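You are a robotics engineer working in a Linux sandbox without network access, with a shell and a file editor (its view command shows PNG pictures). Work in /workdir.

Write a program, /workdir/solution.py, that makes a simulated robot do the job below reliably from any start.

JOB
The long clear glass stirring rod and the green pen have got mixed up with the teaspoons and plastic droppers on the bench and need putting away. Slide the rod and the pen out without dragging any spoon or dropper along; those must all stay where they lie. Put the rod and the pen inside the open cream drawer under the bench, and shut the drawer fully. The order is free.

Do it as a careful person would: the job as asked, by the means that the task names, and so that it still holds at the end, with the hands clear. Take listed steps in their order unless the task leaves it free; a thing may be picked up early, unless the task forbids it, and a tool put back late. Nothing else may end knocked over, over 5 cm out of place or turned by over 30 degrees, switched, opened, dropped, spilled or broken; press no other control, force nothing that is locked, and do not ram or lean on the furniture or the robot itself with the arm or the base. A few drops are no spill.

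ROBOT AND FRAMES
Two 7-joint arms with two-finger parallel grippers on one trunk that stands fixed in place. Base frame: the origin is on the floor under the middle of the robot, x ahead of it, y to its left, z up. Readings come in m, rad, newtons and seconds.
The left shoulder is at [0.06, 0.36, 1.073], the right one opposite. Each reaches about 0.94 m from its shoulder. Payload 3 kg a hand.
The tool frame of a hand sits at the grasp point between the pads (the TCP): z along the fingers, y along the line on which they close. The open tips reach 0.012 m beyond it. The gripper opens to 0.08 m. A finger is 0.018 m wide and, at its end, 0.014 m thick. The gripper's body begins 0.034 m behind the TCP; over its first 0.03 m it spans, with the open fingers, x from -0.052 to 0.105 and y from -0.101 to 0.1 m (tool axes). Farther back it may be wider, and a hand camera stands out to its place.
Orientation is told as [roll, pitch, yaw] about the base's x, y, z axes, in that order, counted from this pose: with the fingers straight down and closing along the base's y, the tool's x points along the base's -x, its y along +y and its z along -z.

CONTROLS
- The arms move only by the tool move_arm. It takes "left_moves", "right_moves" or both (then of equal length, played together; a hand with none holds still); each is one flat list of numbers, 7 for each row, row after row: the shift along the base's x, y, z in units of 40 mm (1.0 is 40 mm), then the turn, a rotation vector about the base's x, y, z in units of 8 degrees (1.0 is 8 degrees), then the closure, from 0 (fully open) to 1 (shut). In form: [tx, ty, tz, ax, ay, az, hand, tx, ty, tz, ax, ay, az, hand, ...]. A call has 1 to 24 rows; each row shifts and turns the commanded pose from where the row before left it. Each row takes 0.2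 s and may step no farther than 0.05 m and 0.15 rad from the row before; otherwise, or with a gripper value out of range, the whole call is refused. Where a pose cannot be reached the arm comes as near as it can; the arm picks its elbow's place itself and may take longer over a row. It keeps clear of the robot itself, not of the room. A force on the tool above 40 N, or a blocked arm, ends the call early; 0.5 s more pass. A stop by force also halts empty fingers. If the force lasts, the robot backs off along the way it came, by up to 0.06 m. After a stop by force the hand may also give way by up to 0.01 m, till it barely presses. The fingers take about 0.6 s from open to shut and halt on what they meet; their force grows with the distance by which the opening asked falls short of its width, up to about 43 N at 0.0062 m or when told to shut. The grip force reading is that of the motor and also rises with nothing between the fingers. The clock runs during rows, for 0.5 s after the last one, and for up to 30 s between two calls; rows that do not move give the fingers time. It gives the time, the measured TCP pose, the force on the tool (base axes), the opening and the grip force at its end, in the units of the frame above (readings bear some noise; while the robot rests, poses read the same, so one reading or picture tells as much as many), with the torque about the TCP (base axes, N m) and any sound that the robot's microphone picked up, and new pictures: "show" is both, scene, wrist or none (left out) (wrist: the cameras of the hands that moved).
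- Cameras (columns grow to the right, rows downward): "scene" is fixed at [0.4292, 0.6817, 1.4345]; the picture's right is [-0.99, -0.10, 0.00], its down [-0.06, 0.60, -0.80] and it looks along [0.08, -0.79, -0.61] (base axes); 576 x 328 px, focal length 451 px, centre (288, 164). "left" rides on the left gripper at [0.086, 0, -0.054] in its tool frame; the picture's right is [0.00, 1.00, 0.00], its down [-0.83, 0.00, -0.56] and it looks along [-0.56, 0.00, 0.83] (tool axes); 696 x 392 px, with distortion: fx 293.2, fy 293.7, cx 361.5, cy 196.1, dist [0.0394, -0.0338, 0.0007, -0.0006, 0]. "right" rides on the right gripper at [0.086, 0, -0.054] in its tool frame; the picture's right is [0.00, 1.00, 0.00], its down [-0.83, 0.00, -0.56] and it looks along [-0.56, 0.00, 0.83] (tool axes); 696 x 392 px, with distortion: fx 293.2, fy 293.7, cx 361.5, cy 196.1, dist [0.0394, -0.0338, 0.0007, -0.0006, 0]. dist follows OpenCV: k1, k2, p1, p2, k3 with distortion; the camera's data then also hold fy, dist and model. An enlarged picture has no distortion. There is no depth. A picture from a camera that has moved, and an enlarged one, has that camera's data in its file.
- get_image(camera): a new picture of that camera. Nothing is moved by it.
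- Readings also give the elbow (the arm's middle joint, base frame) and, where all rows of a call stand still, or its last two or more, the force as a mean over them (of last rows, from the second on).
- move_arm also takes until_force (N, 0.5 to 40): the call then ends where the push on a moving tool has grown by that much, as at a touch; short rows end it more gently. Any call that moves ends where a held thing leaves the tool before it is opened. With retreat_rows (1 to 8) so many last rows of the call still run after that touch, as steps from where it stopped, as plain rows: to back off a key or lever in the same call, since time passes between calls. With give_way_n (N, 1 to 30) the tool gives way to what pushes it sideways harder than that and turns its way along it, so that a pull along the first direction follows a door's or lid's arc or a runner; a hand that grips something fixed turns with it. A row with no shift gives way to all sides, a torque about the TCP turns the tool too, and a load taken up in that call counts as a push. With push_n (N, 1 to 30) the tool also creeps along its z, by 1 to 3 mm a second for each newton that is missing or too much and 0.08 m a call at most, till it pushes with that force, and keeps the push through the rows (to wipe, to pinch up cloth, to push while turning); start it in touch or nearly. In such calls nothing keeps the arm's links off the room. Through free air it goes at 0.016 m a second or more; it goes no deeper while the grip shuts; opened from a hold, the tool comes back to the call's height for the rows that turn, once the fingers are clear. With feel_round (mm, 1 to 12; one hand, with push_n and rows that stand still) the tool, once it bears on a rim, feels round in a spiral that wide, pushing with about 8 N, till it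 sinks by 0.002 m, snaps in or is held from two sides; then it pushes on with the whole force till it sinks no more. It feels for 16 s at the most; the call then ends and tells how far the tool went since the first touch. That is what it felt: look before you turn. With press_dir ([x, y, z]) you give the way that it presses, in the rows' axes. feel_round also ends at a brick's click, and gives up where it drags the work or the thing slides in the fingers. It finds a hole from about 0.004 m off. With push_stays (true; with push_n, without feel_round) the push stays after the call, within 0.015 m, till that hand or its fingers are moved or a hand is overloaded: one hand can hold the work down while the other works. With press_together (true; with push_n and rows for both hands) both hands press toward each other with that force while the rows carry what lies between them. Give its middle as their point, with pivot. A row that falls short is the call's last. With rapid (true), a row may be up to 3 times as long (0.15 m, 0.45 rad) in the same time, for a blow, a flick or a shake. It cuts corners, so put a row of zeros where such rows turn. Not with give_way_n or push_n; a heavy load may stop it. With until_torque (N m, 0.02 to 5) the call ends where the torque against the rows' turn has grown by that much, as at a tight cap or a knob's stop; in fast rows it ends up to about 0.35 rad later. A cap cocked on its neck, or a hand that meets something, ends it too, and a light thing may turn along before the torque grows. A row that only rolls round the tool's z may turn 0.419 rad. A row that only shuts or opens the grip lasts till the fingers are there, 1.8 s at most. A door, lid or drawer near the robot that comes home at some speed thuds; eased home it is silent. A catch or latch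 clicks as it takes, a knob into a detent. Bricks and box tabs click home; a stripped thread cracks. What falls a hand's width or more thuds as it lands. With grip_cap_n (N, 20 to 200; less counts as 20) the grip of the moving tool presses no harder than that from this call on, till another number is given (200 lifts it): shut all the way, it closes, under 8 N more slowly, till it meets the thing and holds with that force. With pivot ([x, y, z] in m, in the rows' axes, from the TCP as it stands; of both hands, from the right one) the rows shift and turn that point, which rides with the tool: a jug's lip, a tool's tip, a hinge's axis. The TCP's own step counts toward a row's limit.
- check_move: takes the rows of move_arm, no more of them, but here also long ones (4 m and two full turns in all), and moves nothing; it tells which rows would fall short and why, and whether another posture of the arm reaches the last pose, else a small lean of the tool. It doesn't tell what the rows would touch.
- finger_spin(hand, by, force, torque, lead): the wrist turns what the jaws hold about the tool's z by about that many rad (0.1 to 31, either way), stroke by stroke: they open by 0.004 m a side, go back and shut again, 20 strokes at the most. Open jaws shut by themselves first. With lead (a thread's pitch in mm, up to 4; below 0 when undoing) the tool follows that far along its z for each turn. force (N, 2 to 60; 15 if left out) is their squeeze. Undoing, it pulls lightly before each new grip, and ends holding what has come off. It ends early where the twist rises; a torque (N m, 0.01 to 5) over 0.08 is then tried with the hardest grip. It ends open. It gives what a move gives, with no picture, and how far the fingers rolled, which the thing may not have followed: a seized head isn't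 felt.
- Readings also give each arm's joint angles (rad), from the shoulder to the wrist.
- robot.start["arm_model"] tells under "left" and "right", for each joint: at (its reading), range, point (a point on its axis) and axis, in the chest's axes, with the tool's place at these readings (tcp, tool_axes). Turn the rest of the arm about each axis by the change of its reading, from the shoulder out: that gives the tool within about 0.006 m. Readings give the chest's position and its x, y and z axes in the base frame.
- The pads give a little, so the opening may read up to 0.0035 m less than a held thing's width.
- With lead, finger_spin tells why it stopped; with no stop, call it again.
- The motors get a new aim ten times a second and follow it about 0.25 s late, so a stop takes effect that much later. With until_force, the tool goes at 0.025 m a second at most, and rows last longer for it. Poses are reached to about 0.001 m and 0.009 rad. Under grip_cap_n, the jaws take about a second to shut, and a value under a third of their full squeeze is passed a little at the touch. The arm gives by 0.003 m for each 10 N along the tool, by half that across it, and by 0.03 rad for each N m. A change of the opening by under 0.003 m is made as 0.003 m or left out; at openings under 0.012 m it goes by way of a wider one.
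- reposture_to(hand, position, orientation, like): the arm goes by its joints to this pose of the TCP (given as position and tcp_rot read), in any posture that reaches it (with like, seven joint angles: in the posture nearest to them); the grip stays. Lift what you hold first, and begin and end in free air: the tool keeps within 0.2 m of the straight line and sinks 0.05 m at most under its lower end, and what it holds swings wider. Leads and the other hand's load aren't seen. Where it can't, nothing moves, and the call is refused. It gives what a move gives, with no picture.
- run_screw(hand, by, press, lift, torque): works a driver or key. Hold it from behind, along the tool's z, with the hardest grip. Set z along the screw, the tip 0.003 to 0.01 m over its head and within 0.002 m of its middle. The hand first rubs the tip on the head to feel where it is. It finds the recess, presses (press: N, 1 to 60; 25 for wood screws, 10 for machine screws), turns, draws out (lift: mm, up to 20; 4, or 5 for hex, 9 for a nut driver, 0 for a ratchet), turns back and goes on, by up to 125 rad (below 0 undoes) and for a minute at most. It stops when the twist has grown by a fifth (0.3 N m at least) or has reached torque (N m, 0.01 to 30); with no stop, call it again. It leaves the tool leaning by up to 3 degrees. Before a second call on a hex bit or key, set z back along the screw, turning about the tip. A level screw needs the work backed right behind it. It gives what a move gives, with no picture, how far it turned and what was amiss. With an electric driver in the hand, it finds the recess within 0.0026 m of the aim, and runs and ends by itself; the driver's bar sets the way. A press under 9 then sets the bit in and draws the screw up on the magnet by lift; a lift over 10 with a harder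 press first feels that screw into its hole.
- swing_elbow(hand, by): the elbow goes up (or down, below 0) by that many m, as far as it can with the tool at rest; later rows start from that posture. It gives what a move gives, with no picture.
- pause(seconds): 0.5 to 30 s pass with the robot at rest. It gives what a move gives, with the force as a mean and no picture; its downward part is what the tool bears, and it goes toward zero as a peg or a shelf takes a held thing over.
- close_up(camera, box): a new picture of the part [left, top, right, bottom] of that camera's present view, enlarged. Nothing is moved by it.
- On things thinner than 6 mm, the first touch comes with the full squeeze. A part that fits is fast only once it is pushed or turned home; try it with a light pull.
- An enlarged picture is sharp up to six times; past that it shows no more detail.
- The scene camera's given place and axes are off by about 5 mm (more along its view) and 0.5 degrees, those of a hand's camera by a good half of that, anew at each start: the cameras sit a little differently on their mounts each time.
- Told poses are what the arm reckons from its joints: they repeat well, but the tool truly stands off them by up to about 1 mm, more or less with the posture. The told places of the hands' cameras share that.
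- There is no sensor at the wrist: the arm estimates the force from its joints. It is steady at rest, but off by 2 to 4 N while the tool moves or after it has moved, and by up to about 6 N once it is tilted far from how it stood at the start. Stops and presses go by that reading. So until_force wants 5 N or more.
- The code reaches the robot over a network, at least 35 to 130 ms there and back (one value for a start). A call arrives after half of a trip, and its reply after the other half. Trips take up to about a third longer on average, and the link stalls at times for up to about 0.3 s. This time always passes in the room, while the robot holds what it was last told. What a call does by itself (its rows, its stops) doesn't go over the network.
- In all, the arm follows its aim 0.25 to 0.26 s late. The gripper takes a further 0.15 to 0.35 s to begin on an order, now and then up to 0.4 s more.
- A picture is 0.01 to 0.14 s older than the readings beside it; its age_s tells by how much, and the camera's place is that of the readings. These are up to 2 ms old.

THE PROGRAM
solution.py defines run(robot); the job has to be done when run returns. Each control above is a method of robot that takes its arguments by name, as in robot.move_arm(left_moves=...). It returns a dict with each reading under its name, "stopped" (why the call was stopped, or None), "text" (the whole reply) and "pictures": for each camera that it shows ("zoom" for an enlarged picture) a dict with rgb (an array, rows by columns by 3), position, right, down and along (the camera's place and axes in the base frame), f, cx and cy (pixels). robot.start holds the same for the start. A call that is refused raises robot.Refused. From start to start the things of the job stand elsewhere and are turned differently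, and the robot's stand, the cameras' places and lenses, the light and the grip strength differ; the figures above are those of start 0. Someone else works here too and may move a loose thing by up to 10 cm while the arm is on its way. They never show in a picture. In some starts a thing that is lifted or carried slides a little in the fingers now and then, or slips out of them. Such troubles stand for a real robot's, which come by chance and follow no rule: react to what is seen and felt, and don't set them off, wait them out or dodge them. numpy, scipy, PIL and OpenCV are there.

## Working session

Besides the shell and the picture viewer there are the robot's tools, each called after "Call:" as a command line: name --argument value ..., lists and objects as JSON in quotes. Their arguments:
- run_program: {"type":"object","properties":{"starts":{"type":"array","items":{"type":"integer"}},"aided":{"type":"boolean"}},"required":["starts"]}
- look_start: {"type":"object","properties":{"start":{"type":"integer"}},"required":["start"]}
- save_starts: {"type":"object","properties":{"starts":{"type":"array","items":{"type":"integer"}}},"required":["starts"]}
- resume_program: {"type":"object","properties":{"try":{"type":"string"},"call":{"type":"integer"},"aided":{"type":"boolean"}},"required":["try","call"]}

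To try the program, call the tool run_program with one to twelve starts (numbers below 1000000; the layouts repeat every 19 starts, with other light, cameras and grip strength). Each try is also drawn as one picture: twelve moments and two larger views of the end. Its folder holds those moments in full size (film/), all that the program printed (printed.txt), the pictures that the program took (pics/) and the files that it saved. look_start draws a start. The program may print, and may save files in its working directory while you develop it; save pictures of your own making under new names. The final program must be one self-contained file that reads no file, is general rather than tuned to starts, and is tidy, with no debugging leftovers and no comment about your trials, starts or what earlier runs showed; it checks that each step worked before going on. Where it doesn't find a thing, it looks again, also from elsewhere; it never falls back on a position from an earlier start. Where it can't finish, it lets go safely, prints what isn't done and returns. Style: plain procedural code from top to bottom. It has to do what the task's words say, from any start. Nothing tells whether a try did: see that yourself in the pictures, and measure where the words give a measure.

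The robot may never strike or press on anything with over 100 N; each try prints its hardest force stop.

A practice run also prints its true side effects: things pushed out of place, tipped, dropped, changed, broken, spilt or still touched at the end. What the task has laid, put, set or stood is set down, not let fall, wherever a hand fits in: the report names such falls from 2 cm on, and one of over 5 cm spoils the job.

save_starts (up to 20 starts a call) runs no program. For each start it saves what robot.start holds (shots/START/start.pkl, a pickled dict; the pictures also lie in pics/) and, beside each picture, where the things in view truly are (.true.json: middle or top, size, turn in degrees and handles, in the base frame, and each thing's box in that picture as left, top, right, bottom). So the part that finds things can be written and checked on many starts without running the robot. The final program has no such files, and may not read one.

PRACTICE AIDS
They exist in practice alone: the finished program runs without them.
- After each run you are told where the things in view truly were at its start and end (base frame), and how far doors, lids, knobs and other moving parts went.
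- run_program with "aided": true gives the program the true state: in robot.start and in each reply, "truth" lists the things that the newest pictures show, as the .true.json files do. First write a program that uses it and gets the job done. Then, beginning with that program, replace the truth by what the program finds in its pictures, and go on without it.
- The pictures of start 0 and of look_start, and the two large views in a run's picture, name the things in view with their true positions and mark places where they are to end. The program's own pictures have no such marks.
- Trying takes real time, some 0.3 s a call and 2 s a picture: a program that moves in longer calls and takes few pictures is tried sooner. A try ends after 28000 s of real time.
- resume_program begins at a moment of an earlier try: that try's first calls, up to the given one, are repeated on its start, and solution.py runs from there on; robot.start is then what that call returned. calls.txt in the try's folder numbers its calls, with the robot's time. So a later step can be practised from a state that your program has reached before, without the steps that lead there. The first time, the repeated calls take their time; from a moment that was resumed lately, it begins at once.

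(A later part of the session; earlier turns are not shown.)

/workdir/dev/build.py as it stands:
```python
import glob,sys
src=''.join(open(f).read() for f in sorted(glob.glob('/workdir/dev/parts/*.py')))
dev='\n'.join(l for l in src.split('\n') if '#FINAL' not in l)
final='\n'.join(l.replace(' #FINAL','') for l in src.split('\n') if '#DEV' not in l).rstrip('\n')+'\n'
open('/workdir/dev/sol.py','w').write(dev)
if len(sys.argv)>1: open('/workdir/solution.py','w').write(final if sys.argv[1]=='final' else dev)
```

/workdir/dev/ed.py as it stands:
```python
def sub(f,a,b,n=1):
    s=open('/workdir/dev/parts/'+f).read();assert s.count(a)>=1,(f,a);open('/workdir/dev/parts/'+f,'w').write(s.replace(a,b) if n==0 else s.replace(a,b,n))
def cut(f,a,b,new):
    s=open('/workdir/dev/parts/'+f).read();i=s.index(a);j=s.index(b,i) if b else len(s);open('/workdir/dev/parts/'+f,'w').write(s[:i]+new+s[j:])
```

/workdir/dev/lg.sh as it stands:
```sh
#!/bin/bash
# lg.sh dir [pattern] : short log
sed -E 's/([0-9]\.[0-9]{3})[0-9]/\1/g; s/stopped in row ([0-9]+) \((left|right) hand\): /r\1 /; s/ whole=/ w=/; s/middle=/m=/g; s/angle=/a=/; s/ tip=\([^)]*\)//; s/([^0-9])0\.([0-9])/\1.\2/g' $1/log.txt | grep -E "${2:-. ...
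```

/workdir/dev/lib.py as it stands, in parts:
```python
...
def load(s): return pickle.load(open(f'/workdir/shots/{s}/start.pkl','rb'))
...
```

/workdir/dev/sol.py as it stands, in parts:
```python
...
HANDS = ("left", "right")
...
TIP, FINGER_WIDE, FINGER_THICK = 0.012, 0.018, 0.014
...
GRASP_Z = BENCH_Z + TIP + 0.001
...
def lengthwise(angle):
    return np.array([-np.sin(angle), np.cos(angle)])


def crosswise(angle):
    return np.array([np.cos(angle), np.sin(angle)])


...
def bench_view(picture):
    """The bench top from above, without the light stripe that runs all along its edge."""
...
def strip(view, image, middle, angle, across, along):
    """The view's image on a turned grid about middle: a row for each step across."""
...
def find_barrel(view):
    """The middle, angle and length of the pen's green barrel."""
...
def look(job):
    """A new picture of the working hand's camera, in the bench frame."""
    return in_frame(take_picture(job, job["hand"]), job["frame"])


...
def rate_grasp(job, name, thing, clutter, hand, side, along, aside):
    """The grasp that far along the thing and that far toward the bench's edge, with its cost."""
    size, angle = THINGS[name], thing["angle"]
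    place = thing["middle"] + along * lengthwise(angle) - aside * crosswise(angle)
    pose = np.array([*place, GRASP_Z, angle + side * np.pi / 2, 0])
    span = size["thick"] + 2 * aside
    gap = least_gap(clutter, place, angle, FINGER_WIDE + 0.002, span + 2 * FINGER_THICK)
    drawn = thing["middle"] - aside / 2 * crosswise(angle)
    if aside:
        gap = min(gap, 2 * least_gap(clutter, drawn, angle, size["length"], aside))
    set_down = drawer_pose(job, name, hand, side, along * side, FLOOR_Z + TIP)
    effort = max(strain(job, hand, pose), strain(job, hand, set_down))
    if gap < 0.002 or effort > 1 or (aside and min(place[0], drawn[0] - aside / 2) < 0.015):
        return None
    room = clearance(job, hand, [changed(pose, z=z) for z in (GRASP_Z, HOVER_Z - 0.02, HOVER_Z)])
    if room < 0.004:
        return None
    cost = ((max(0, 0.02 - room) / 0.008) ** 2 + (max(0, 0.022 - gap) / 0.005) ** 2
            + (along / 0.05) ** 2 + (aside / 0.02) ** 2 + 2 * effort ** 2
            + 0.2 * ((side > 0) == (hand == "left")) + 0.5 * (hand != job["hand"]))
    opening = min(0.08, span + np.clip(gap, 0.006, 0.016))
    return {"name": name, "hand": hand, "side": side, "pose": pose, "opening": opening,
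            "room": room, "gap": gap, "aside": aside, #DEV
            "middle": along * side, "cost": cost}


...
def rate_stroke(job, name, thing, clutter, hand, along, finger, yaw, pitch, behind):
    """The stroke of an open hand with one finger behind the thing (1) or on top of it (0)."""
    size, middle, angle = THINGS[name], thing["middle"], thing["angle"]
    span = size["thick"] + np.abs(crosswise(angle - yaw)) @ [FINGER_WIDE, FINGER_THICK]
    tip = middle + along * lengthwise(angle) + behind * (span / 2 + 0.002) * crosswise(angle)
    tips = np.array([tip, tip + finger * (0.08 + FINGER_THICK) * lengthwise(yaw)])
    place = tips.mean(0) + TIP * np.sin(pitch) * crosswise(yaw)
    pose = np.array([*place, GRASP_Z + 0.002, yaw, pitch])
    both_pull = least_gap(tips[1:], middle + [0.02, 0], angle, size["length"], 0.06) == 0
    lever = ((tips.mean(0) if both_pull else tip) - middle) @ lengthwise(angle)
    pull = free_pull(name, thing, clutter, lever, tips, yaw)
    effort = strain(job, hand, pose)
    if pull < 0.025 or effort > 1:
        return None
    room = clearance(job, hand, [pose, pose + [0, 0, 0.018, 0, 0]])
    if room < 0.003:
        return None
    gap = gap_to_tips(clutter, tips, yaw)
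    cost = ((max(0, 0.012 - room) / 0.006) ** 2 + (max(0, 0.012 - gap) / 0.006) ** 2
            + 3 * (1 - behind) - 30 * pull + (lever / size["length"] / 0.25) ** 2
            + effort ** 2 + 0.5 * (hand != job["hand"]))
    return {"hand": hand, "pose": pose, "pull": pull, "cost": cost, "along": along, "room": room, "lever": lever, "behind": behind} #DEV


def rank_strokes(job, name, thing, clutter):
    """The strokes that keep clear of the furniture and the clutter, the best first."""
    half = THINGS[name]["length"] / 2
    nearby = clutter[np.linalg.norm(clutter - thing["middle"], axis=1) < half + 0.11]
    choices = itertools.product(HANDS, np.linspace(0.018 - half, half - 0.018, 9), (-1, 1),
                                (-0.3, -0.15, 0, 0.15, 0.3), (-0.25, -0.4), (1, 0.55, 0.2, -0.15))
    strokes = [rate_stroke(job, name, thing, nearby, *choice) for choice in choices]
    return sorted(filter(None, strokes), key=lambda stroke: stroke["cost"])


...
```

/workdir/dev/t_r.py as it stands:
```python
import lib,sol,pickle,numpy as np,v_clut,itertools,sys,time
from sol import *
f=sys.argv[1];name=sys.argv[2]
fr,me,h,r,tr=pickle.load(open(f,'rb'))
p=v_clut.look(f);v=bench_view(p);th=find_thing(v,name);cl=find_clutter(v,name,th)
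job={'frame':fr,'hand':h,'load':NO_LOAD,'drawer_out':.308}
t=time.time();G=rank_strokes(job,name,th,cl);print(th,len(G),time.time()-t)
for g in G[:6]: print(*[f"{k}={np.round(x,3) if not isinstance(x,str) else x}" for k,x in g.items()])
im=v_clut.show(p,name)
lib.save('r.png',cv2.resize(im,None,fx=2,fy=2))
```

Call:
run_program --starts '[139,141,145,135]' --aided true

```text
start 139: the program ran to its end; ended at 191 s after 133 calls; force stops 0; side effects: none; picture: runs/022_start139/film.png
truly, at the start (base frame, m): stirring rod middle [0.62, -0.1, 0.803], turned -90.0 degrees; valves drawer middle [0.51, -0.17, 0.622], slid to 0.25 (shut 0.0, open 0.38); pen middle [0.62, 0.15, 0.805], turned -90.0 degrees; teaspoon middle [0.67, 0.01, 0.807], turned -80.0 degrees; dropper middle [0.775, -0.164, 0.807], turned 14.0 degrees; dropper middle [0.67, 0.18, 0.807], turned -100.0 degrees; teaspoon middle [0.625, 0.31, 0.807], turned -70.0 degrees; left instrument stand flow dial middle [0.72, -0.072, 0.86], turned to 0.0 degrees (shut 0.0, open 240.0); teaspoon middle [0.625, -0.32, 0.807], turned 70.0 degrees; left instrument stand range dial middle [0.74, -0.072, 1.174], turned to 0.0 degrees (shut 0.0, open 240.0)
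truly, at the end (base frame, m): valves drawer middle [0.76, -0.17, 0.622], slid to 0.0 (shut 0.0, open 0.38); pen middle [0.632, 0.148, 0.806], turned -127.0 degrees; teaspoon middle [0.67, 0.01, 0.807], turned -80.0 degrees; dropper middle [0.775, -0.164, 0.807], turned 14.0 degrees; teaspoon middle [0.625, -0.32, 0.807], turned 70.0 degrees; left instrument stand flow dial middle [0.72, -0.072, 0.86], turned to 0.0 degrees (shut 0.0, open 240.0); left instrument stand range dial middle [0.74, -0.072, 1.174], turned to 0.0 degrees (shut 0.0, open 240.0)
truly, parts that move: valves drawer slides from 0 (shut) to 380 (open) mm: 250 at the start, -0 to 305.8 on the way, 0 at the end; left instrument stand flow dial turns from 0 (shut) to 240 (open) degrees: 0 at the start, 0 to 0 on the way, 0 at the end; left instrument stand range dial turns from 0 (shut) to 240 (open) degrees: 0 at the start, 0 to 0 on the way, 0 at the end
Setback: no hand gets at the pen.
Setback: no hand gets at the pen.
Setback: no hand gets at the pen.
Setback: no hand gets at the pen.
Setback: no hand gets at the pen.
Setback: no hand gets at the pen.
Not done: the pen is not put away.

start 141: the program ran to its end; ended at 202 s after 124 calls; force stops 0; side effects: none; picture: runs/022_start141/film.png
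truly, at the start (base frame, m): stirring rod middle [0.67, -0.024, 0.803], turned -90.0 degrees; valves drawer middle [0.56, -0.17, 0.622], slid to 0.25 (shut 0.0, open 0.38); pen middle [0.639, 0.172, 0.805], turned 85.0 degrees; teaspoon middle [0.717, 0.037, 0.807], turned 86.0 degrees; dropper middle [0.81, -0.209, 0.807], turned 60.0 degrees; dropper middle [0.72, 0.256, 0.807], turned -100.0 degrees; left instrument stand zero dial middle [0.79, -0.017, 1.174], turned to 120.0 degrees (shut 0.0, open 240.0); left instrument stand flow dial middle [0.77, -0.072, 0.86], turned to 0.0 degrees (shut 0.0, open 240.0); teaspoon middle [0.675, -0.244, 0.807], turned 70.0 degrees; left instrument stand range dial middle [0.79, -0.072, 1.174], turned to 0.0 degrees (shut 0.0, open 240.0); teaspoon middle [0.675, 0.386, 0.807], turned -70.0 degrees
truly, at the end (base frame, m): valves drawer middle [0.81, -0.17, 0.622], slid to 0.0 (shut 0.0, open 0.38); teaspoon middle [0.717, 0.037, 0.807], turned 86.0 degrees; dropper middle [0.81, -0.209, 0.807], turned 60.0 degrees; teaspoon middle [0.675, -0.244, 0.807], turned 70.0 degrees; left instrument stand flow dial middle [0.77, -0.072, 0.86], turned to 0.0 degrees (shut 0.0, open 240.0); left instrument stand range dial middle [0.79, -0.072, 1.174], turned to 0.0 degrees (shut 0.0, open 240.0); left instrument stand zero dial middle [0.79, -0.017, 1.174], turned to 120.0 degrees (shut 0.0, open 240.0)
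truly, parts that move: valves drawer slides from 0 (shut) to 380 (open) mm: 250 at the start, -0 to 304.5 on the way, 0 at the end; left instrument stand zero dial turns from 0 (shut) to 240 (open) degrees: 120 at the start, 120 to 120 on the way, 120 at the end; left instrument stand flow dial turns from 0 (shut) to 240 (open) degrees: 0 at the start, 0 to 0 on the way, 0 at the end; left instrument stand range dial turns from 0 (shut) to 240 (open) degrees: 0 at the start, 0 to 0 on the way, 0 at the end
The rod and the pen are in the drawer, and the drawer is shut.

start 145: the program ran to its end; ended at 218 s after 130 calls; force stops 0; side effects: none; picture: runs/022_start145/film.png
truly, at the start (base frame, m): stirring rod middle [0.72, -0.064, 0.803], turned -90.0 degrees; valves drawer middle [0.61, -0.17, 0.622], slid to 0.25 (shut 0.0, open 0.38); pen middle [0.711, 0.175, 0.805], turned 80.0 degrees; teaspoon middle [0.77, 0.046, 0.807], turned -80.0 degrees; dropper middle [0.884, -0.258, 0.807], turned -116.0 degrees; dropper middle [0.77, 0.216, 0.807], turned -100.0 degrees; teaspoon middle [0.725, 0.346, 0.807], turned -70.0 degrees; teaspoon middle [0.725, -0.284, 0.807], turned 70.0 degrees; left instrument stand flow dial middle [0.82, -0.072, 0.86], turned to 0.0 degrees (shut 0.0, open 240.0)
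truly, at the end (base frame, m): stirring rod middle [0.848, -0.148, 0.587], turned -90.0 degrees; valves drawer middle [0.86, -0.17, 0.622], slid to 0.0 (shut 0.0, open 0.38); pen middle [0.883, -0.112, 0.589], turned 90.0 degrees; teaspoon middle [0.77, 0.046, 0.807], turned -80.0 degrees; dropper middle [0.884, -0.258, 0.807], turned -116.0 degrees; teaspoon middle [0.725, -0.284, 0.807], turned 70.0 degrees; left instrument stand flow dial middle [0.82, -0.072, 0.86], turned to 0.0 degrees (shut 0.0, open 240.0)
truly, parts that move: valves drawer slides from 0 (shut) to 380 (open) mm: 250 at the start, -0 to 308.3 on the way, 0 at the end; left instrument stand flow dial turns from 0 (shut) to 240 (open) degrees: 0 at the start, 0 to 0 on the way, 0 at the end; eluents cupboard door turns from 0 (shut) to 100 (open) degrees: 0 at the start, 0 to 0 on the way, 0 at the end
The rod and the pen are in the drawer, and the drawer is shut.

start 135: the program ran to its end; ended at 220 s after 125 calls; force stops 0; side effects: none; picture: runs/022_start135/film.png
truly, at the start (base frame, m): stirring rod middle [0.786, -0.233, 0.803], turned 70.0 degrees; valves drawer middle [0.56, -0.17, 0.622], slid to 0.25 (shut 0.0, open 0.38); pen middle [0.667, -0.069, 0.805], turned 83.0 degrees; teaspoon middle [0.72, -0.024, 0.807], turned -80.0 degrees; dropper middle [0.9, -0.307, 0.807], turned 100.0 degrees; teaspoon middle [0.675, -0.354, 0.807], turned 70.0 degrees; left instrument stand zero dial middle [0.79, -0.017, 1.174], turned to 120.0 degrees (shut 0.0, open 240.0); left instrument stand range dial middle [0.79, -0.072, 1.174], turned to 0.0 degrees (shut 0.0, open 240.0); dropper middle [0.72, 0.146, 0.807], turned -100.0 degrees; teaspoon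 middle [0.675, 0.276, 0.807], turned -70.0 degrees; left instrument stand flow dial middle [0.77, -0.072, 0.86], turned to 0.0 degrees (shut 0.0, open 240.0)
truly, at the end (base frame, m): valves drawer middle [0.81, -0.17, 0.622], slid to 0.0 (shut 0.0, open 0.38); teaspoon middle [0.72, -0.024, 0.807], turned -80.0 degrees; dropper middle [0.9, -0.307, 0.807], turned 100.0 degrees; left instrument stand flow dial middle [0.77, -0.072, 0.86], turned to 0.0 degrees (shut 0.0, open 240.0); teaspoon middle [0.675, -0.354, 0.807], turned 70.0 degrees; left instrument stand range dial middle [0.79, -0.072, 1.174], turned to 0.0 degrees (shut 0.0, open 240.0); left instrument stand zero dial middle [0.79, -0.017, 1.174], turned to 120.0 degrees (shut 0.0, open 240.0); dropper middle [0.72, 0.146, 0.807], turned -100.0 degrees
truly, parts that move: valves drawer slides from 0 (shut) to 380 (open) mm: 250 at the start, -0 to 304.4 on the way, 0 at the end; left instrument stand zero dial turns from 0 (shut) to 240 (open) degrees: 120 at the start, 120 to 120 on the way, 120 at the end; left instrument stand range dial turns from 0 (shut) to 240 (open) degrees: 0 at the start, 0 to 0 on the way, 0 at the end; left instrument stand flow dial turns from 0 (shut) to 240 (open) degrees: 0 at the start, 0 to 0 on the way, 0 at the end; eluents cupboard door turns from 0 (shut) to 100 (open) degrees: 0 at the start, 0 to 0 on the way, 0 at the end
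The rod and the pen are in the drawer, and the drawer is shut.
```

```bash
cd /workdir/dev; for s in 139 141 145 135; do echo == $s; ./lg.sh ../runs/022_start$s "NUDGE|DRAWN|found|stroke|MISS|TROUBLE" 125 | awk '!s[substr($0,1,22)]++' | head -9; done; ./lg.sh ../runs/022_start139 "LOOK" 130 | sed -n '5,9p'; python3 t_r.py ../runs/022_start139/look07.pkl pen; python3 -c "
import cv2;im=cv2.imread('r.png');cv2.imwrite('r.png',im[100:500,100:1100])"
```

```text
== 139
DRAWN False
NUDGE pen (.051 .319) .018
found pen {m=(.075 .316) a=-.054 w=True} 3940
stroke {hand=left pose=(.079 .308 .815 .150 -.250) pull=.050 cost=.456 along=-.053 room=.012 lever=-.007 behind=1}
found pen {m=(.087 .352) a=-.622 w=True} 3498
TROUBLE no hand gets at the pen 66.200 (-.029 .321 .999 -.001 -.122) .080 ()
found rod {m=(.050 .069) a=-.004 w=True score=.470} 4344
== 141
stroke {hand=left pose=(.061 .136 .815 .000 -.250) pull=.030 cost=-.889 along=-.053 room=.030 lever=-.006 behind=1}
DRAWN True
NUDGE pen (.018 .342) .046
found pen {m=(.066 .397) a=-.086 w=True} 3892
found pen {m=(.050 .395) a=-.080 w=True} 4012
found rod {m=(.023 .143) a=.008 w=True score=.285} 4296
== 145
DRAWN False
NUDGE pen (.041 .345) .034
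found pen {m=(.071 .341) a=-.154 w=True} 3836
stroke {hand=left pose=(.066 .350 .815 -.150 -.250) pull=.050 cost=2.609 along=-.039 room=.033 lever=.007 behind=-.150}
found pen {m=(.059 .339) a=-.144 w=True} 3944
found pen {m=(.037 .341) a=-.376 w=False} 3898
found rod {m=(.050 .103) a=.000 w=True score=.410} 3158
== 135
stroke {hand=right pose=(.177 -.071 .815 -.300 -.250) pull=.030 cost=-.888 along=.053 room=.016 lever=.006 behind=1}
DRAWN True
NUDGE pen (.045 .100) .024
found pen {m=(.066 .099) a=-.089 w=True} 4032
found pen {m=(.044 .101) a=-.457 w=False} 3876
found rod {m=(.140 -.061) a=-.296 w=True score=.484} 2622
LOOK 4 left 28.400 (-.029 .129 1.000 -.002 -.119) {rod=(.050 .069 .803 .001) out=.305 pen=(.050 .319 .805 .001)}
LOOK 5 left 30.900 (-.029 .321 1.000 -.002 -.119) {rod=(.050 .069 .803 .001) out=.305 pen=(.050 .319 .805 .001)}
LOOK 6 left 42.800 (-.029 .129 1.000 -.000 -.119) {rod=(.050 .069 .803 .001) out=.305 pen=(.076 .318 .805 -.033)}
LOOK 7 left 45.400 (-.029 .318 1.000 -.000 -.119) {rod=(.050 .069 .803 .001) out=.305 pen=(.076 .318 .805 -.033)}
LOOK 8 left 63.600 (-.029 .130 1.000 -.001 -.122) {rod=(.050 .069 .803 .001) out=.305 pen=(.062 .317 .806 -.644)}
{'middle': array([0.07498228, 0.31655165]), 'angle': np.float64(-0.05470934868201316), 'tip': array([-0.05468206, -0.99850382]), 'whole': np.True_} 44 1.4611995220184326
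hand=left pose=[ 0.08   0.309  0.815  0.15  -0.25 ] pull=0.05 cost=0.456 along=-0.053 room=0.012 lever=-0.007 behind=1
hand=left pose=[ 0.078  0.308  0.815  0.15  -0.4  ] pull=0.05 cost=0.456 along=-0.053 room=0.019 lever=-0.007 behind=1
hand=right pose=[ 0.078  0.308  0.815  0.15  -0.4  ] pull=0.05 cost=0.965 along=-0.053 room=0.019 lever=-0.007 behind=1
hand=right pose=[ 0.08   0.309  0.815  0.15  -0.25 ] pull=0.05 cost=1.062 along=-0.053 room=0.012 lever=-0.007 behind=1
hand=left pose=[ 0.072  0.309  0.815  0.15  -0.25 ] pull=0.05 cost=1.669 along=-0.053 room=0.02 lever=-0.007 behind=0.55
hand=left pose=[ 0.07   0.309  0.815  0.15  -0.4  ] pull=0.05 cost=1.669 along=-0.053 room=0.021 lever=-0.007 behind=0.55
```

View /workdir/dev/r.png

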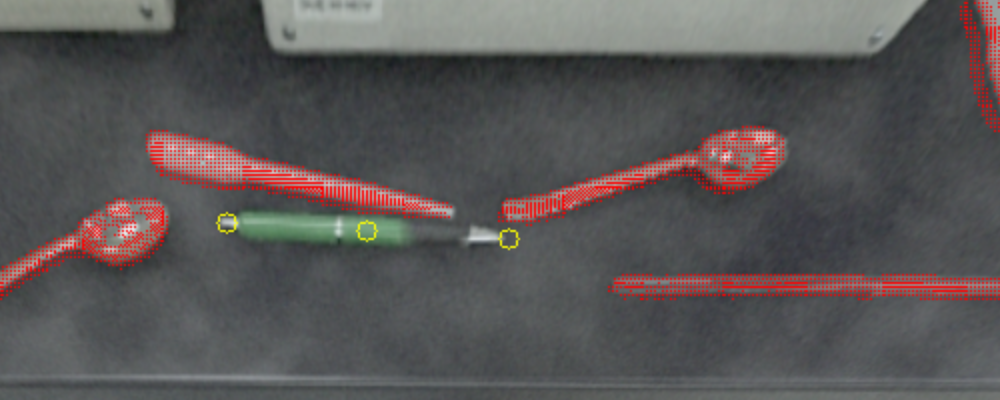

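```bash
cd /workdir/dev; python3 - <<'E'
from ed import *
cut('75_rake.py','    span = size["thick"]','    pull = free_pull','''    footprint = np.abs(crosswise(angle - yaw)) @ [FINGER_WIDE, FINGER_THICK]
    beside = (size["thick"] + footprint) / 2 + 0.002
    tip = middle + along * lengthwise(angle) + behind * beside * crosswise(angle)
    tips = np.array([tip, tip + finger * (0.08 + FINGER_THICK) * lengthwise(yaw)])
    place = tips.mean(0) + TIP * np.sin(pitch) * crosswise(yaw)
    pose = np.array([*place, GRASP_Z + 0.002, yaw, pitch])
    # The other finger has to miss the thing, unless both meet it alike.
    alone = ((tips[1] - middle) @ crosswise(angle) < -beside
             or abs((tips[1] - middle) @ lengthwise(angle)) > size["length"] / 2 + 0.01)
    if not alone and yaw != angle:
        return None
    lever = along if alone else (tips.mean(0) - middle) @ lengthwise(angle)
''')
sub('75_rake.py','''    choices = itertools.product(HANDS, np.linspace(0.018 - half, half - 0.018, 9), (-1, 1),
                                (-0.3, -0.15, 0, 0.15, 0.3), (-0.25, -0.4), (1, 0.55, 0.2, -0.15))''','''    alongs = np.linspace(0.018 - half, half - 0.018, 11)
    yaws = (-0.35, -0.17, 0, 0.17, 0.35, thing["angle"])
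    choices = itertools.product(HANDS, alongs, (-1, 1), yaws, (-0.25, -0.4), (1, 0.55, 0.2, -0.15))''')
E
python3 build.py; cat > t_tip.py <<'E'
import lib,sol,pickle,numpy as np,v_clut,glob
from sol import *
from multiprocessing import Pool
def one(f):
    try: fr,me,h,r,tr=pickle.load(open(f,'rb'))
    except Exception: return None
    if 'pen' not in tr or tr['pen'][2]<.79 or r[h+'_position'][2]<.985: return None
    v=bench_view(v_clut.look(f))
    b=find_barrel(v) if v else None
    if b is None: return None
    m,a,l=b;s=(np.array(tr['pen'][:2])-m)@lengthwise(a)
    grid=np.arange(-0.005,0.0051,0.001),np.arange(-0.09,0.0901,0.001)
    e=strip(v,v['excess'],m,a,*grid);seen=strip(v,v['seen'].astype(np.float32),m,a,*grid).mean()
    if l<.07 or seen<.98: return None
    return f,(e if s>0 else e[:,::-1]),l,abs(s)
if __name__=='__main__':
    with Pool() as p: R=[r for r in p.map(one,sorted(glob.glob('../runs/0[12]*/look*.pkl')),4) if r]
    pickle.dump(R,open('tips.pkl','wb'));print(len(R))
E
export OMP_NUM_THREADS=1; time python3 t_tip.py; python3 - <<'E'
import pickle,numpy as np
R=pickle.load(open('/workdir/dev/tips.pkl','rb'));E=np.array([r[1] for r in R])
np.set_printoptions(linewidth=200,precision=2,suppress=True)
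print('x   ',np.arange(-90,91,6)[[0,1,2,3,4,5,6,7,8,22,23,24,25,26,27,28,29,30]])
for n,P in (('axis',E[:,4:7].mean(1)),('max',E.max(1)),('min',E[:,3:8].min(1))): print(n,np.median(P,0)[::6][[0,1,2,3,4,5,6,7,8,22,23,24,25,26,27,28,29,30]])
def rep(n,f):
    d=np.array([f(e)-f(e[:,::-1]) for e in E]);i=d.argsort()[:4];print(n,np.median(d).round(2),[(R[k][0][8:].replace('start','').replace('.pkl',''),d[k].round(2)) for k in i])
rep('old',lambda e:e.max(0)[-20:].mean())
for w in (1,2): rep('new%d'%w,lambda e:e.max(0)[-20:].mean()-w*e[4:7,-40:-22].mean())
rep('mx',lambda e:e.max(0)[-20:].mean()-e.max(0)[-40:-22].mean())
E
```

```text
164
x    [-90 -84 -78 -72 -66 -60 -54 -48 -42  42  48  54  60  66  72  78  84  90]
axis [-0.02 -0.03 -0.04 -0.02 -0.   -0.01  0.01  0.68  0.53  0.35  0.19  0.17  0.17  0.13  0.22  0.83  0.71  0.26]
max [0.03 0.03 0.02 0.02 0.04 0.04 0.06 1.04 0.62 0.44 0.3  0.28 0.28 0.26 0.5  1.01 0.97 0.57]
min [-0.04 -0.06 -0.06 -0.05 -0.03 -0.03 -0.05 -0.    0.37  0.23 -0.01 -0.02 -0.03 -0.08  0.09  0.34  0.11 -0.06]
old 0.78 [('022_139/look18', np.float32(-0.31)), ('022_139/look11', np.float32(-0.31)), ('022_139/look13', np.float32(-0.29)), ('022_139/look20', np.float32(-0.26))]
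new1 0.73 [('021_133/look09', np.float32(-0.02)), ('012_8/look03', np.float32(0.05)), ('021_133/look08', np.float32(0.07)), ('022_139/look11', np.float32(0.13))]
new2 0.67 [('012_8/look03', np.float32(-0.35)), ('021_133/look09', np.float32(-0.24)), ('012_8/look00', np.float32(-0.16)), ('014_27/look03', np.float32(-0.08))]
mx 0.69 [('012_8/look03', np.float32(0.22)), ('021_133/look08', np.float32(0.22)), ('012_8/look00', np.float32(0.25)), ('021_133/look09', np.float32(0.29))]
real	1m3.163s
user	1m54.455s
sys	0m7.051s
```

```bash
cd /workdir/dev; ls parts; cat parts/40_things.py
```

```text
10_head.py
20_camera.py
30_bench.py
40_things.py
50_room.py
60_move.py
70_pick.py
75_rake.py
80_drawer.py
90_run.py
99_dev.py
# ---------------------------------------------------------------- finding the things
# A found thing is a dict: middle (u, v), angle (0 along the bench's edge), whole.

FINE_ANGLES = np.radians(np.arange(-4, 4.1, 0.25))


def lengthwise(angle):
    return np.array([-np.sin(angle), np.cos(angle)])


def crosswise(angle):
    return np.array([np.cos(angle), np.sin(angle)])


def top_view(picture, area, z, boxes):
    """The area (u0, u1, v0, v1) at height z as seen from above, 1 mm to a pixel."""
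    grid = level_grid(np.arange(*area[:2], 0.001), np.arange(*area[2:], 0.001), z)
    rgb, seen = look_up(picture, picture["rgb"].astype(np.float32), grid)
    seen[seen] = ~hidden(picture, grid[seen], boxes, grow=0.003)
    if seen.sum() < 2000:
        return None
    left, top, width, height = cv2.boundingRect(seen.astype(np.uint8))
    crop = np.s_[top:top + height, left:left + width]
    rgb, seen = rgb[crop], seen[crop]
    light = np.log(rgb.mean(2) + 15)
    nearest = distance_transform_edt(~seen, return_distances=False, return_indices=True)
    filled = np.clip((light[tuple(nearest)] - 2.6) * 80, 0, 255).astype(np.uint8)
    ground = cv2.medianBlur(filled, 51) / np.float32(80) + 2.6
    excess = (light - ground) * seen
    solid = cv2.morphologyEx((excess > 0.62).astype(np.uint8), cv2.MORPH_OPEN,
                             np.ones((5, 5), np.uint8))
    solid = cv2.dilate(solid, np.ones((11, 11), np.uint8)).astype(np.float32)
    return {"picture": picture, "z": z, "places": grid[crop][..., :2], "seen": seen,
            "rgb": rgb, "light": light, "excess": excess, "solid": solid}


def bench_view(picture):
    """The bench top from above, without the light stripe that runs all along its edge."""
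    view = top_view(picture, (0.003, 0.4, -0.4, 0.85), BENCH_Z + 0.004, ON_BENCH + OVER_BENCH)
    if view is not None:
        for row in np.flatnonzero((view["places"][:, 0, 0] < 0.03) & (view["seen"].sum(1) > 380)):
            view["light"][row] -= np.percentile(view["excess"][row, view["seen"][row]], 35)
    return view


def strip(view, image, middle, angle, across, along):
    """The view's image on a turned grid about middle: a row for each step across."""
    origin = (middle + across[0] * crosswise(angle) + along[0] * lengthwise(angle)
              - view["places"][0, 0])
    matrix = np.c_[(along[1] - along[0]) * lengthwise(angle),
                   (across[1] - across[0]) * crosswise(angle), origin][::-1] * 1000
    return cv2.warpAffine(image, matrix, (len(along), len(across)),
                          flags=cv2.INTER_LINEAR | cv2.WARP_INVERSE_MAP)


def find_barrel(view):
    """The middle, angle and length of the pen's green barrel."""
    red, green, blue = cv2.GaussianBlur(view["rgb"], (0, 0), 1.0).transpose(2, 0, 1)
    greenness = (green - np.maximum(red, blue)) / (green + 15)
    mask = (greenness > np.median(greenness[view["seen"]]) + 0.11) & view["seen"]
    mask = cv2.morphologyEx(mask.astype(np.uint8), cv2.MORPH_CLOSE, np.ones((9, 9), np.uint8))
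    count, labels, stats, _ = cv2.connectedComponentsWithStats(mask)
    for label in sorted(range(1, count), key=lambda k: -stats[k, cv2.CC_STAT_AREA]):
        places = view["places"][labels == label]
        if len(places) < 250:
            break
        way = np.linalg.svd(places - places.mean(0), full_matrices=False)[2][0]
        angle = (np.arctan2(-way[0], way[1]) + np.pi / 2) % np.pi - np.pi / 2
        along = (places - places.mean(0)) @ lengthwise(angle)
        length = np.ptp(along)
        if 0.045 < length < 0.115 and len(places) * 1e-6 / length < 0.02:
            middle = places.mean(0) + (along.min() + along.max()) / 2 * lengthwise(angle)
            return middle, angle, length
    return None


def find_pen(view, near=None):
    """The pen, by its barrel and by the side on which its bright tip lies."""
    barrel = find_barrel(view)
    if barrel is None:
        return None
    middle, angle, length = barrel
    grid = np.arange(-0.005, 0.0051, 0.001), np.arange(-0.09, 0.0901, 0.001)
    bright = strip(view, view["excess"], middle, angle, *grid).max(0)
    seen = strip(view, view["seen"].astype(np.float32), middle, angle, *grid).mean()
    toward = near["tip"] @ lengthwise(angle) if near else bright[-20:].sum() - bright[:20].sum()
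    tip = np.copysign(1, toward) * lengthwise(angle)
    return {"middle": middle + 0.021 * tip, "angle": angle, "tip": tip,
            "whole": length > 0.078 and (near is not None or seen > 0.98)}


def band_votes(view, middle, angle, across, along):
    """Where a band of the rod's width is lighter than both its sides, and where that shows."""
    seen = view["seen"].astype(np.float32)
    weight = cv2.blur(strip(view, seen, middle, angle, across, along), (5, 3))
    light = cv2.blur(strip(view, view["light"] * seen, middle, angle, across, along), (5, 3))
    light = np.where(weight > 0.6, light / np.maximum(weight, 0.6), np.nan)
    inner = np.minimum(np.roll(light, 2, 0), np.roll(light, -2, 0))
    contrast = inner - np.fmax(np.roll(light, 8, 0), np.roll(light, -8, 0))
    votes = np.nan_to_num(np.tanh(contrast / 0.2) - 0.4)
    votes[strip(view, view["solid"], middle, angle, across, along) > 0.5] = -0.6
    return votes, ~np.isnan(contrast)


def glint_votes(view, middle, angle, across, along):
    """Where a band of the rod's width holds the fine light lines that glass shows close by."""
    places = middle + across[:, None, None] * crosswise(angle) + along[:, None] * lengthwise(angle)
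    points = np.dstack([places, np.full(places.shape[:2], view["z"])])
    light, seen = look_up(view["picture"], view["picture"]["log"], points)
    seen &= places[..., 0] > 0.002
    light = cv2.blur(light, (9, 1))
    lines = [cv2.morphologyEx(light, cv2.MORPH_TOPHAT, np.ones((n, 1), np.uint8)) for n in (9, 21)]
    band = cv2.blur(np.minimum(lines, 0.12).mean(0) * seen, (5, 15))
    shows = cv2.blur(seen.astype(np.float32), (5, 15)) > 0.7
    grain = np.median(band[shows]) if shows.any() else 0
    return (np.tanh((band - grain) / 0.06) - 0.3) * shows, shows


def crease_votes(view, middle, angle, across, along):
    """Where fine lines run over a light, plain floor, which is all that glass shows there."""
    plain = view["seen"] & (cv2.erode(view["excess"], np.ones((13, 13), np.uint8)) > -0.15)
    shows = strip(view, plain.astype(np.float32), middle, angle, across, along) > 0.99
    shows = binary_erosion(shows, np.ones((15, 1)))
    light = strip(view, cv2.GaussianBlur(view["light"], (0, 0), 0.8), middle, angle, across, along)
    light = cv2.blur(light, (5, 1))
    bend = 2 * light - np.roll(light, 2, 0) - np.roll(light, -2, 0)
    crease = cv2.blur(np.abs(bend - cv2.blur(bend, (1, 7))), (1, 5))
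    grain = np.median(crease[shows]) if shows.any() else 0
    return np.tanh((crease - grain) / (2 * grain + 0.01)) * shows, shows


def best_band(view, voter, middle, angles, across, along):
    """The straight band of the rod's length that gets the most votes."""
    size = round(THINGS["rod"]["length"] / (along[1] - along[0]))
    best = {"score": -np.inf}
    for angle in angles:
        votes, shows = voter(view, middle, angle, across, along)
        score = cv2.blur(votes.astype(np.float32), (size, 1), borderType=cv2.BORDER_CONSTANT)
        row, column = np.unravel_index(score.argmax(), score.shape)
        if score[row, column] > best["score"]:
            share = shows[row, max(0, column - size // 2):column + size // 2].sum() / size
            place = middle + across[row] * crosswise(angle) + along[column] * lengthwise(angle)
            best = {"middle": place, "angle": angle, "whole": share > 0.9,
                    "score": score[row, column]}
    return best


def best_band_anywhere(view, voter):
    """The best band in the whole view, at any angle."""
    corners = view["places"][0, 0], view["places"][-1, -1]
    half = np.linalg.norm(corners[1] - corners[0]) / 2 + 0.02
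    band = best_band(view, voter, np.mean(corners, 0), np.radians(np.arange(-90, 90, 1.5)),
                     np.arange(-half, half, 0.001), np.arange(-half, half, 0.004))
    return best_band(view, voter, band["middle"], band["angle"] + FINE_ANGLES,
                     np.arange(-0.02, 0.02, 0.001), np.arange(-0.25, 0.25, 0.002))


def find_rod(view, near=None):
    """The rod: anywhere in a view from afar, or in a close view near where it was seen."""
    if near:
        rod = best_band(view, glint_votes, near["middle"], near["angle"] + FINE_ANGLES,
                        np.arange(-0.018, 0.018, 0.0005), np.arange(-0.25, 0.25, 0.001))
    else:
        rod = best_band_anywhere(view, band_votes)
    note("rod", rod) #DEV
    needed = 0.18 if near else 0.22 if rod["whole"] else 0.3
    return rod if rod["score"] > needed else None


def find_thing(view, name, near=None):
    if view is None:
        return None
    return find_rod(view, near) if name == "rod" else find_pen(view, near)


def gap_to_rectangle(places, middle, angle, length, width):
    """The distance of each place from a turned rectangle."""
    offset = (places - middle) @ np.c_[lengthwise(angle), crosswise(angle)]
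    return np.linalg.norm(np.maximum(np.abs(offset) - [length / 2, width / 2], 0), axis=1)


def least_gap(clutter, middle, angle, length, width):
    return gap_to_rectangle(clutter, middle, angle, length, width).min(initial=1)


def find_clutter(view, name, thing):
    """The places (u, v) on the bench that the outlines of all the other things take up."""
    light = cv2.GaussianBlur(np.where(view["seen"], view["light"], 5), (0, 0), 0.8)
    sharp = light - cv2.erode(light, np.ones((9, 9), np.uint8)) > 0.3
    mask = (sharp & (view["excess"] > 0.2)).astype(np.uint8)
    mask = cv2.morphologyEx(mask, cv2.MORPH_OPEN, np.ones((2, 2), np.uint8))
    mask &= cv2.erode(view["seen"].astype(np.uint8), np.ones((5, 5), np.uint8))
    places = view["places"][::2, ::2][mask[::2, ::2] > 0]
    length = THINGS[name]["length"] + 0.01
    own = gap_to_rectangle(places, thing["middle"], thing["angle"], length, 0)
    places = places[(own > 0.013) & (places[:, 0] > 0.008)]
    # What stands higher than the view's plane shows farther from the camera than it is.
    camera = view["picture"]["position"]
    nearer = (camera[:2] - places) * 0.006 / (camera[2] - view["z"])
    return np.vstack([places, places + nearer])
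```

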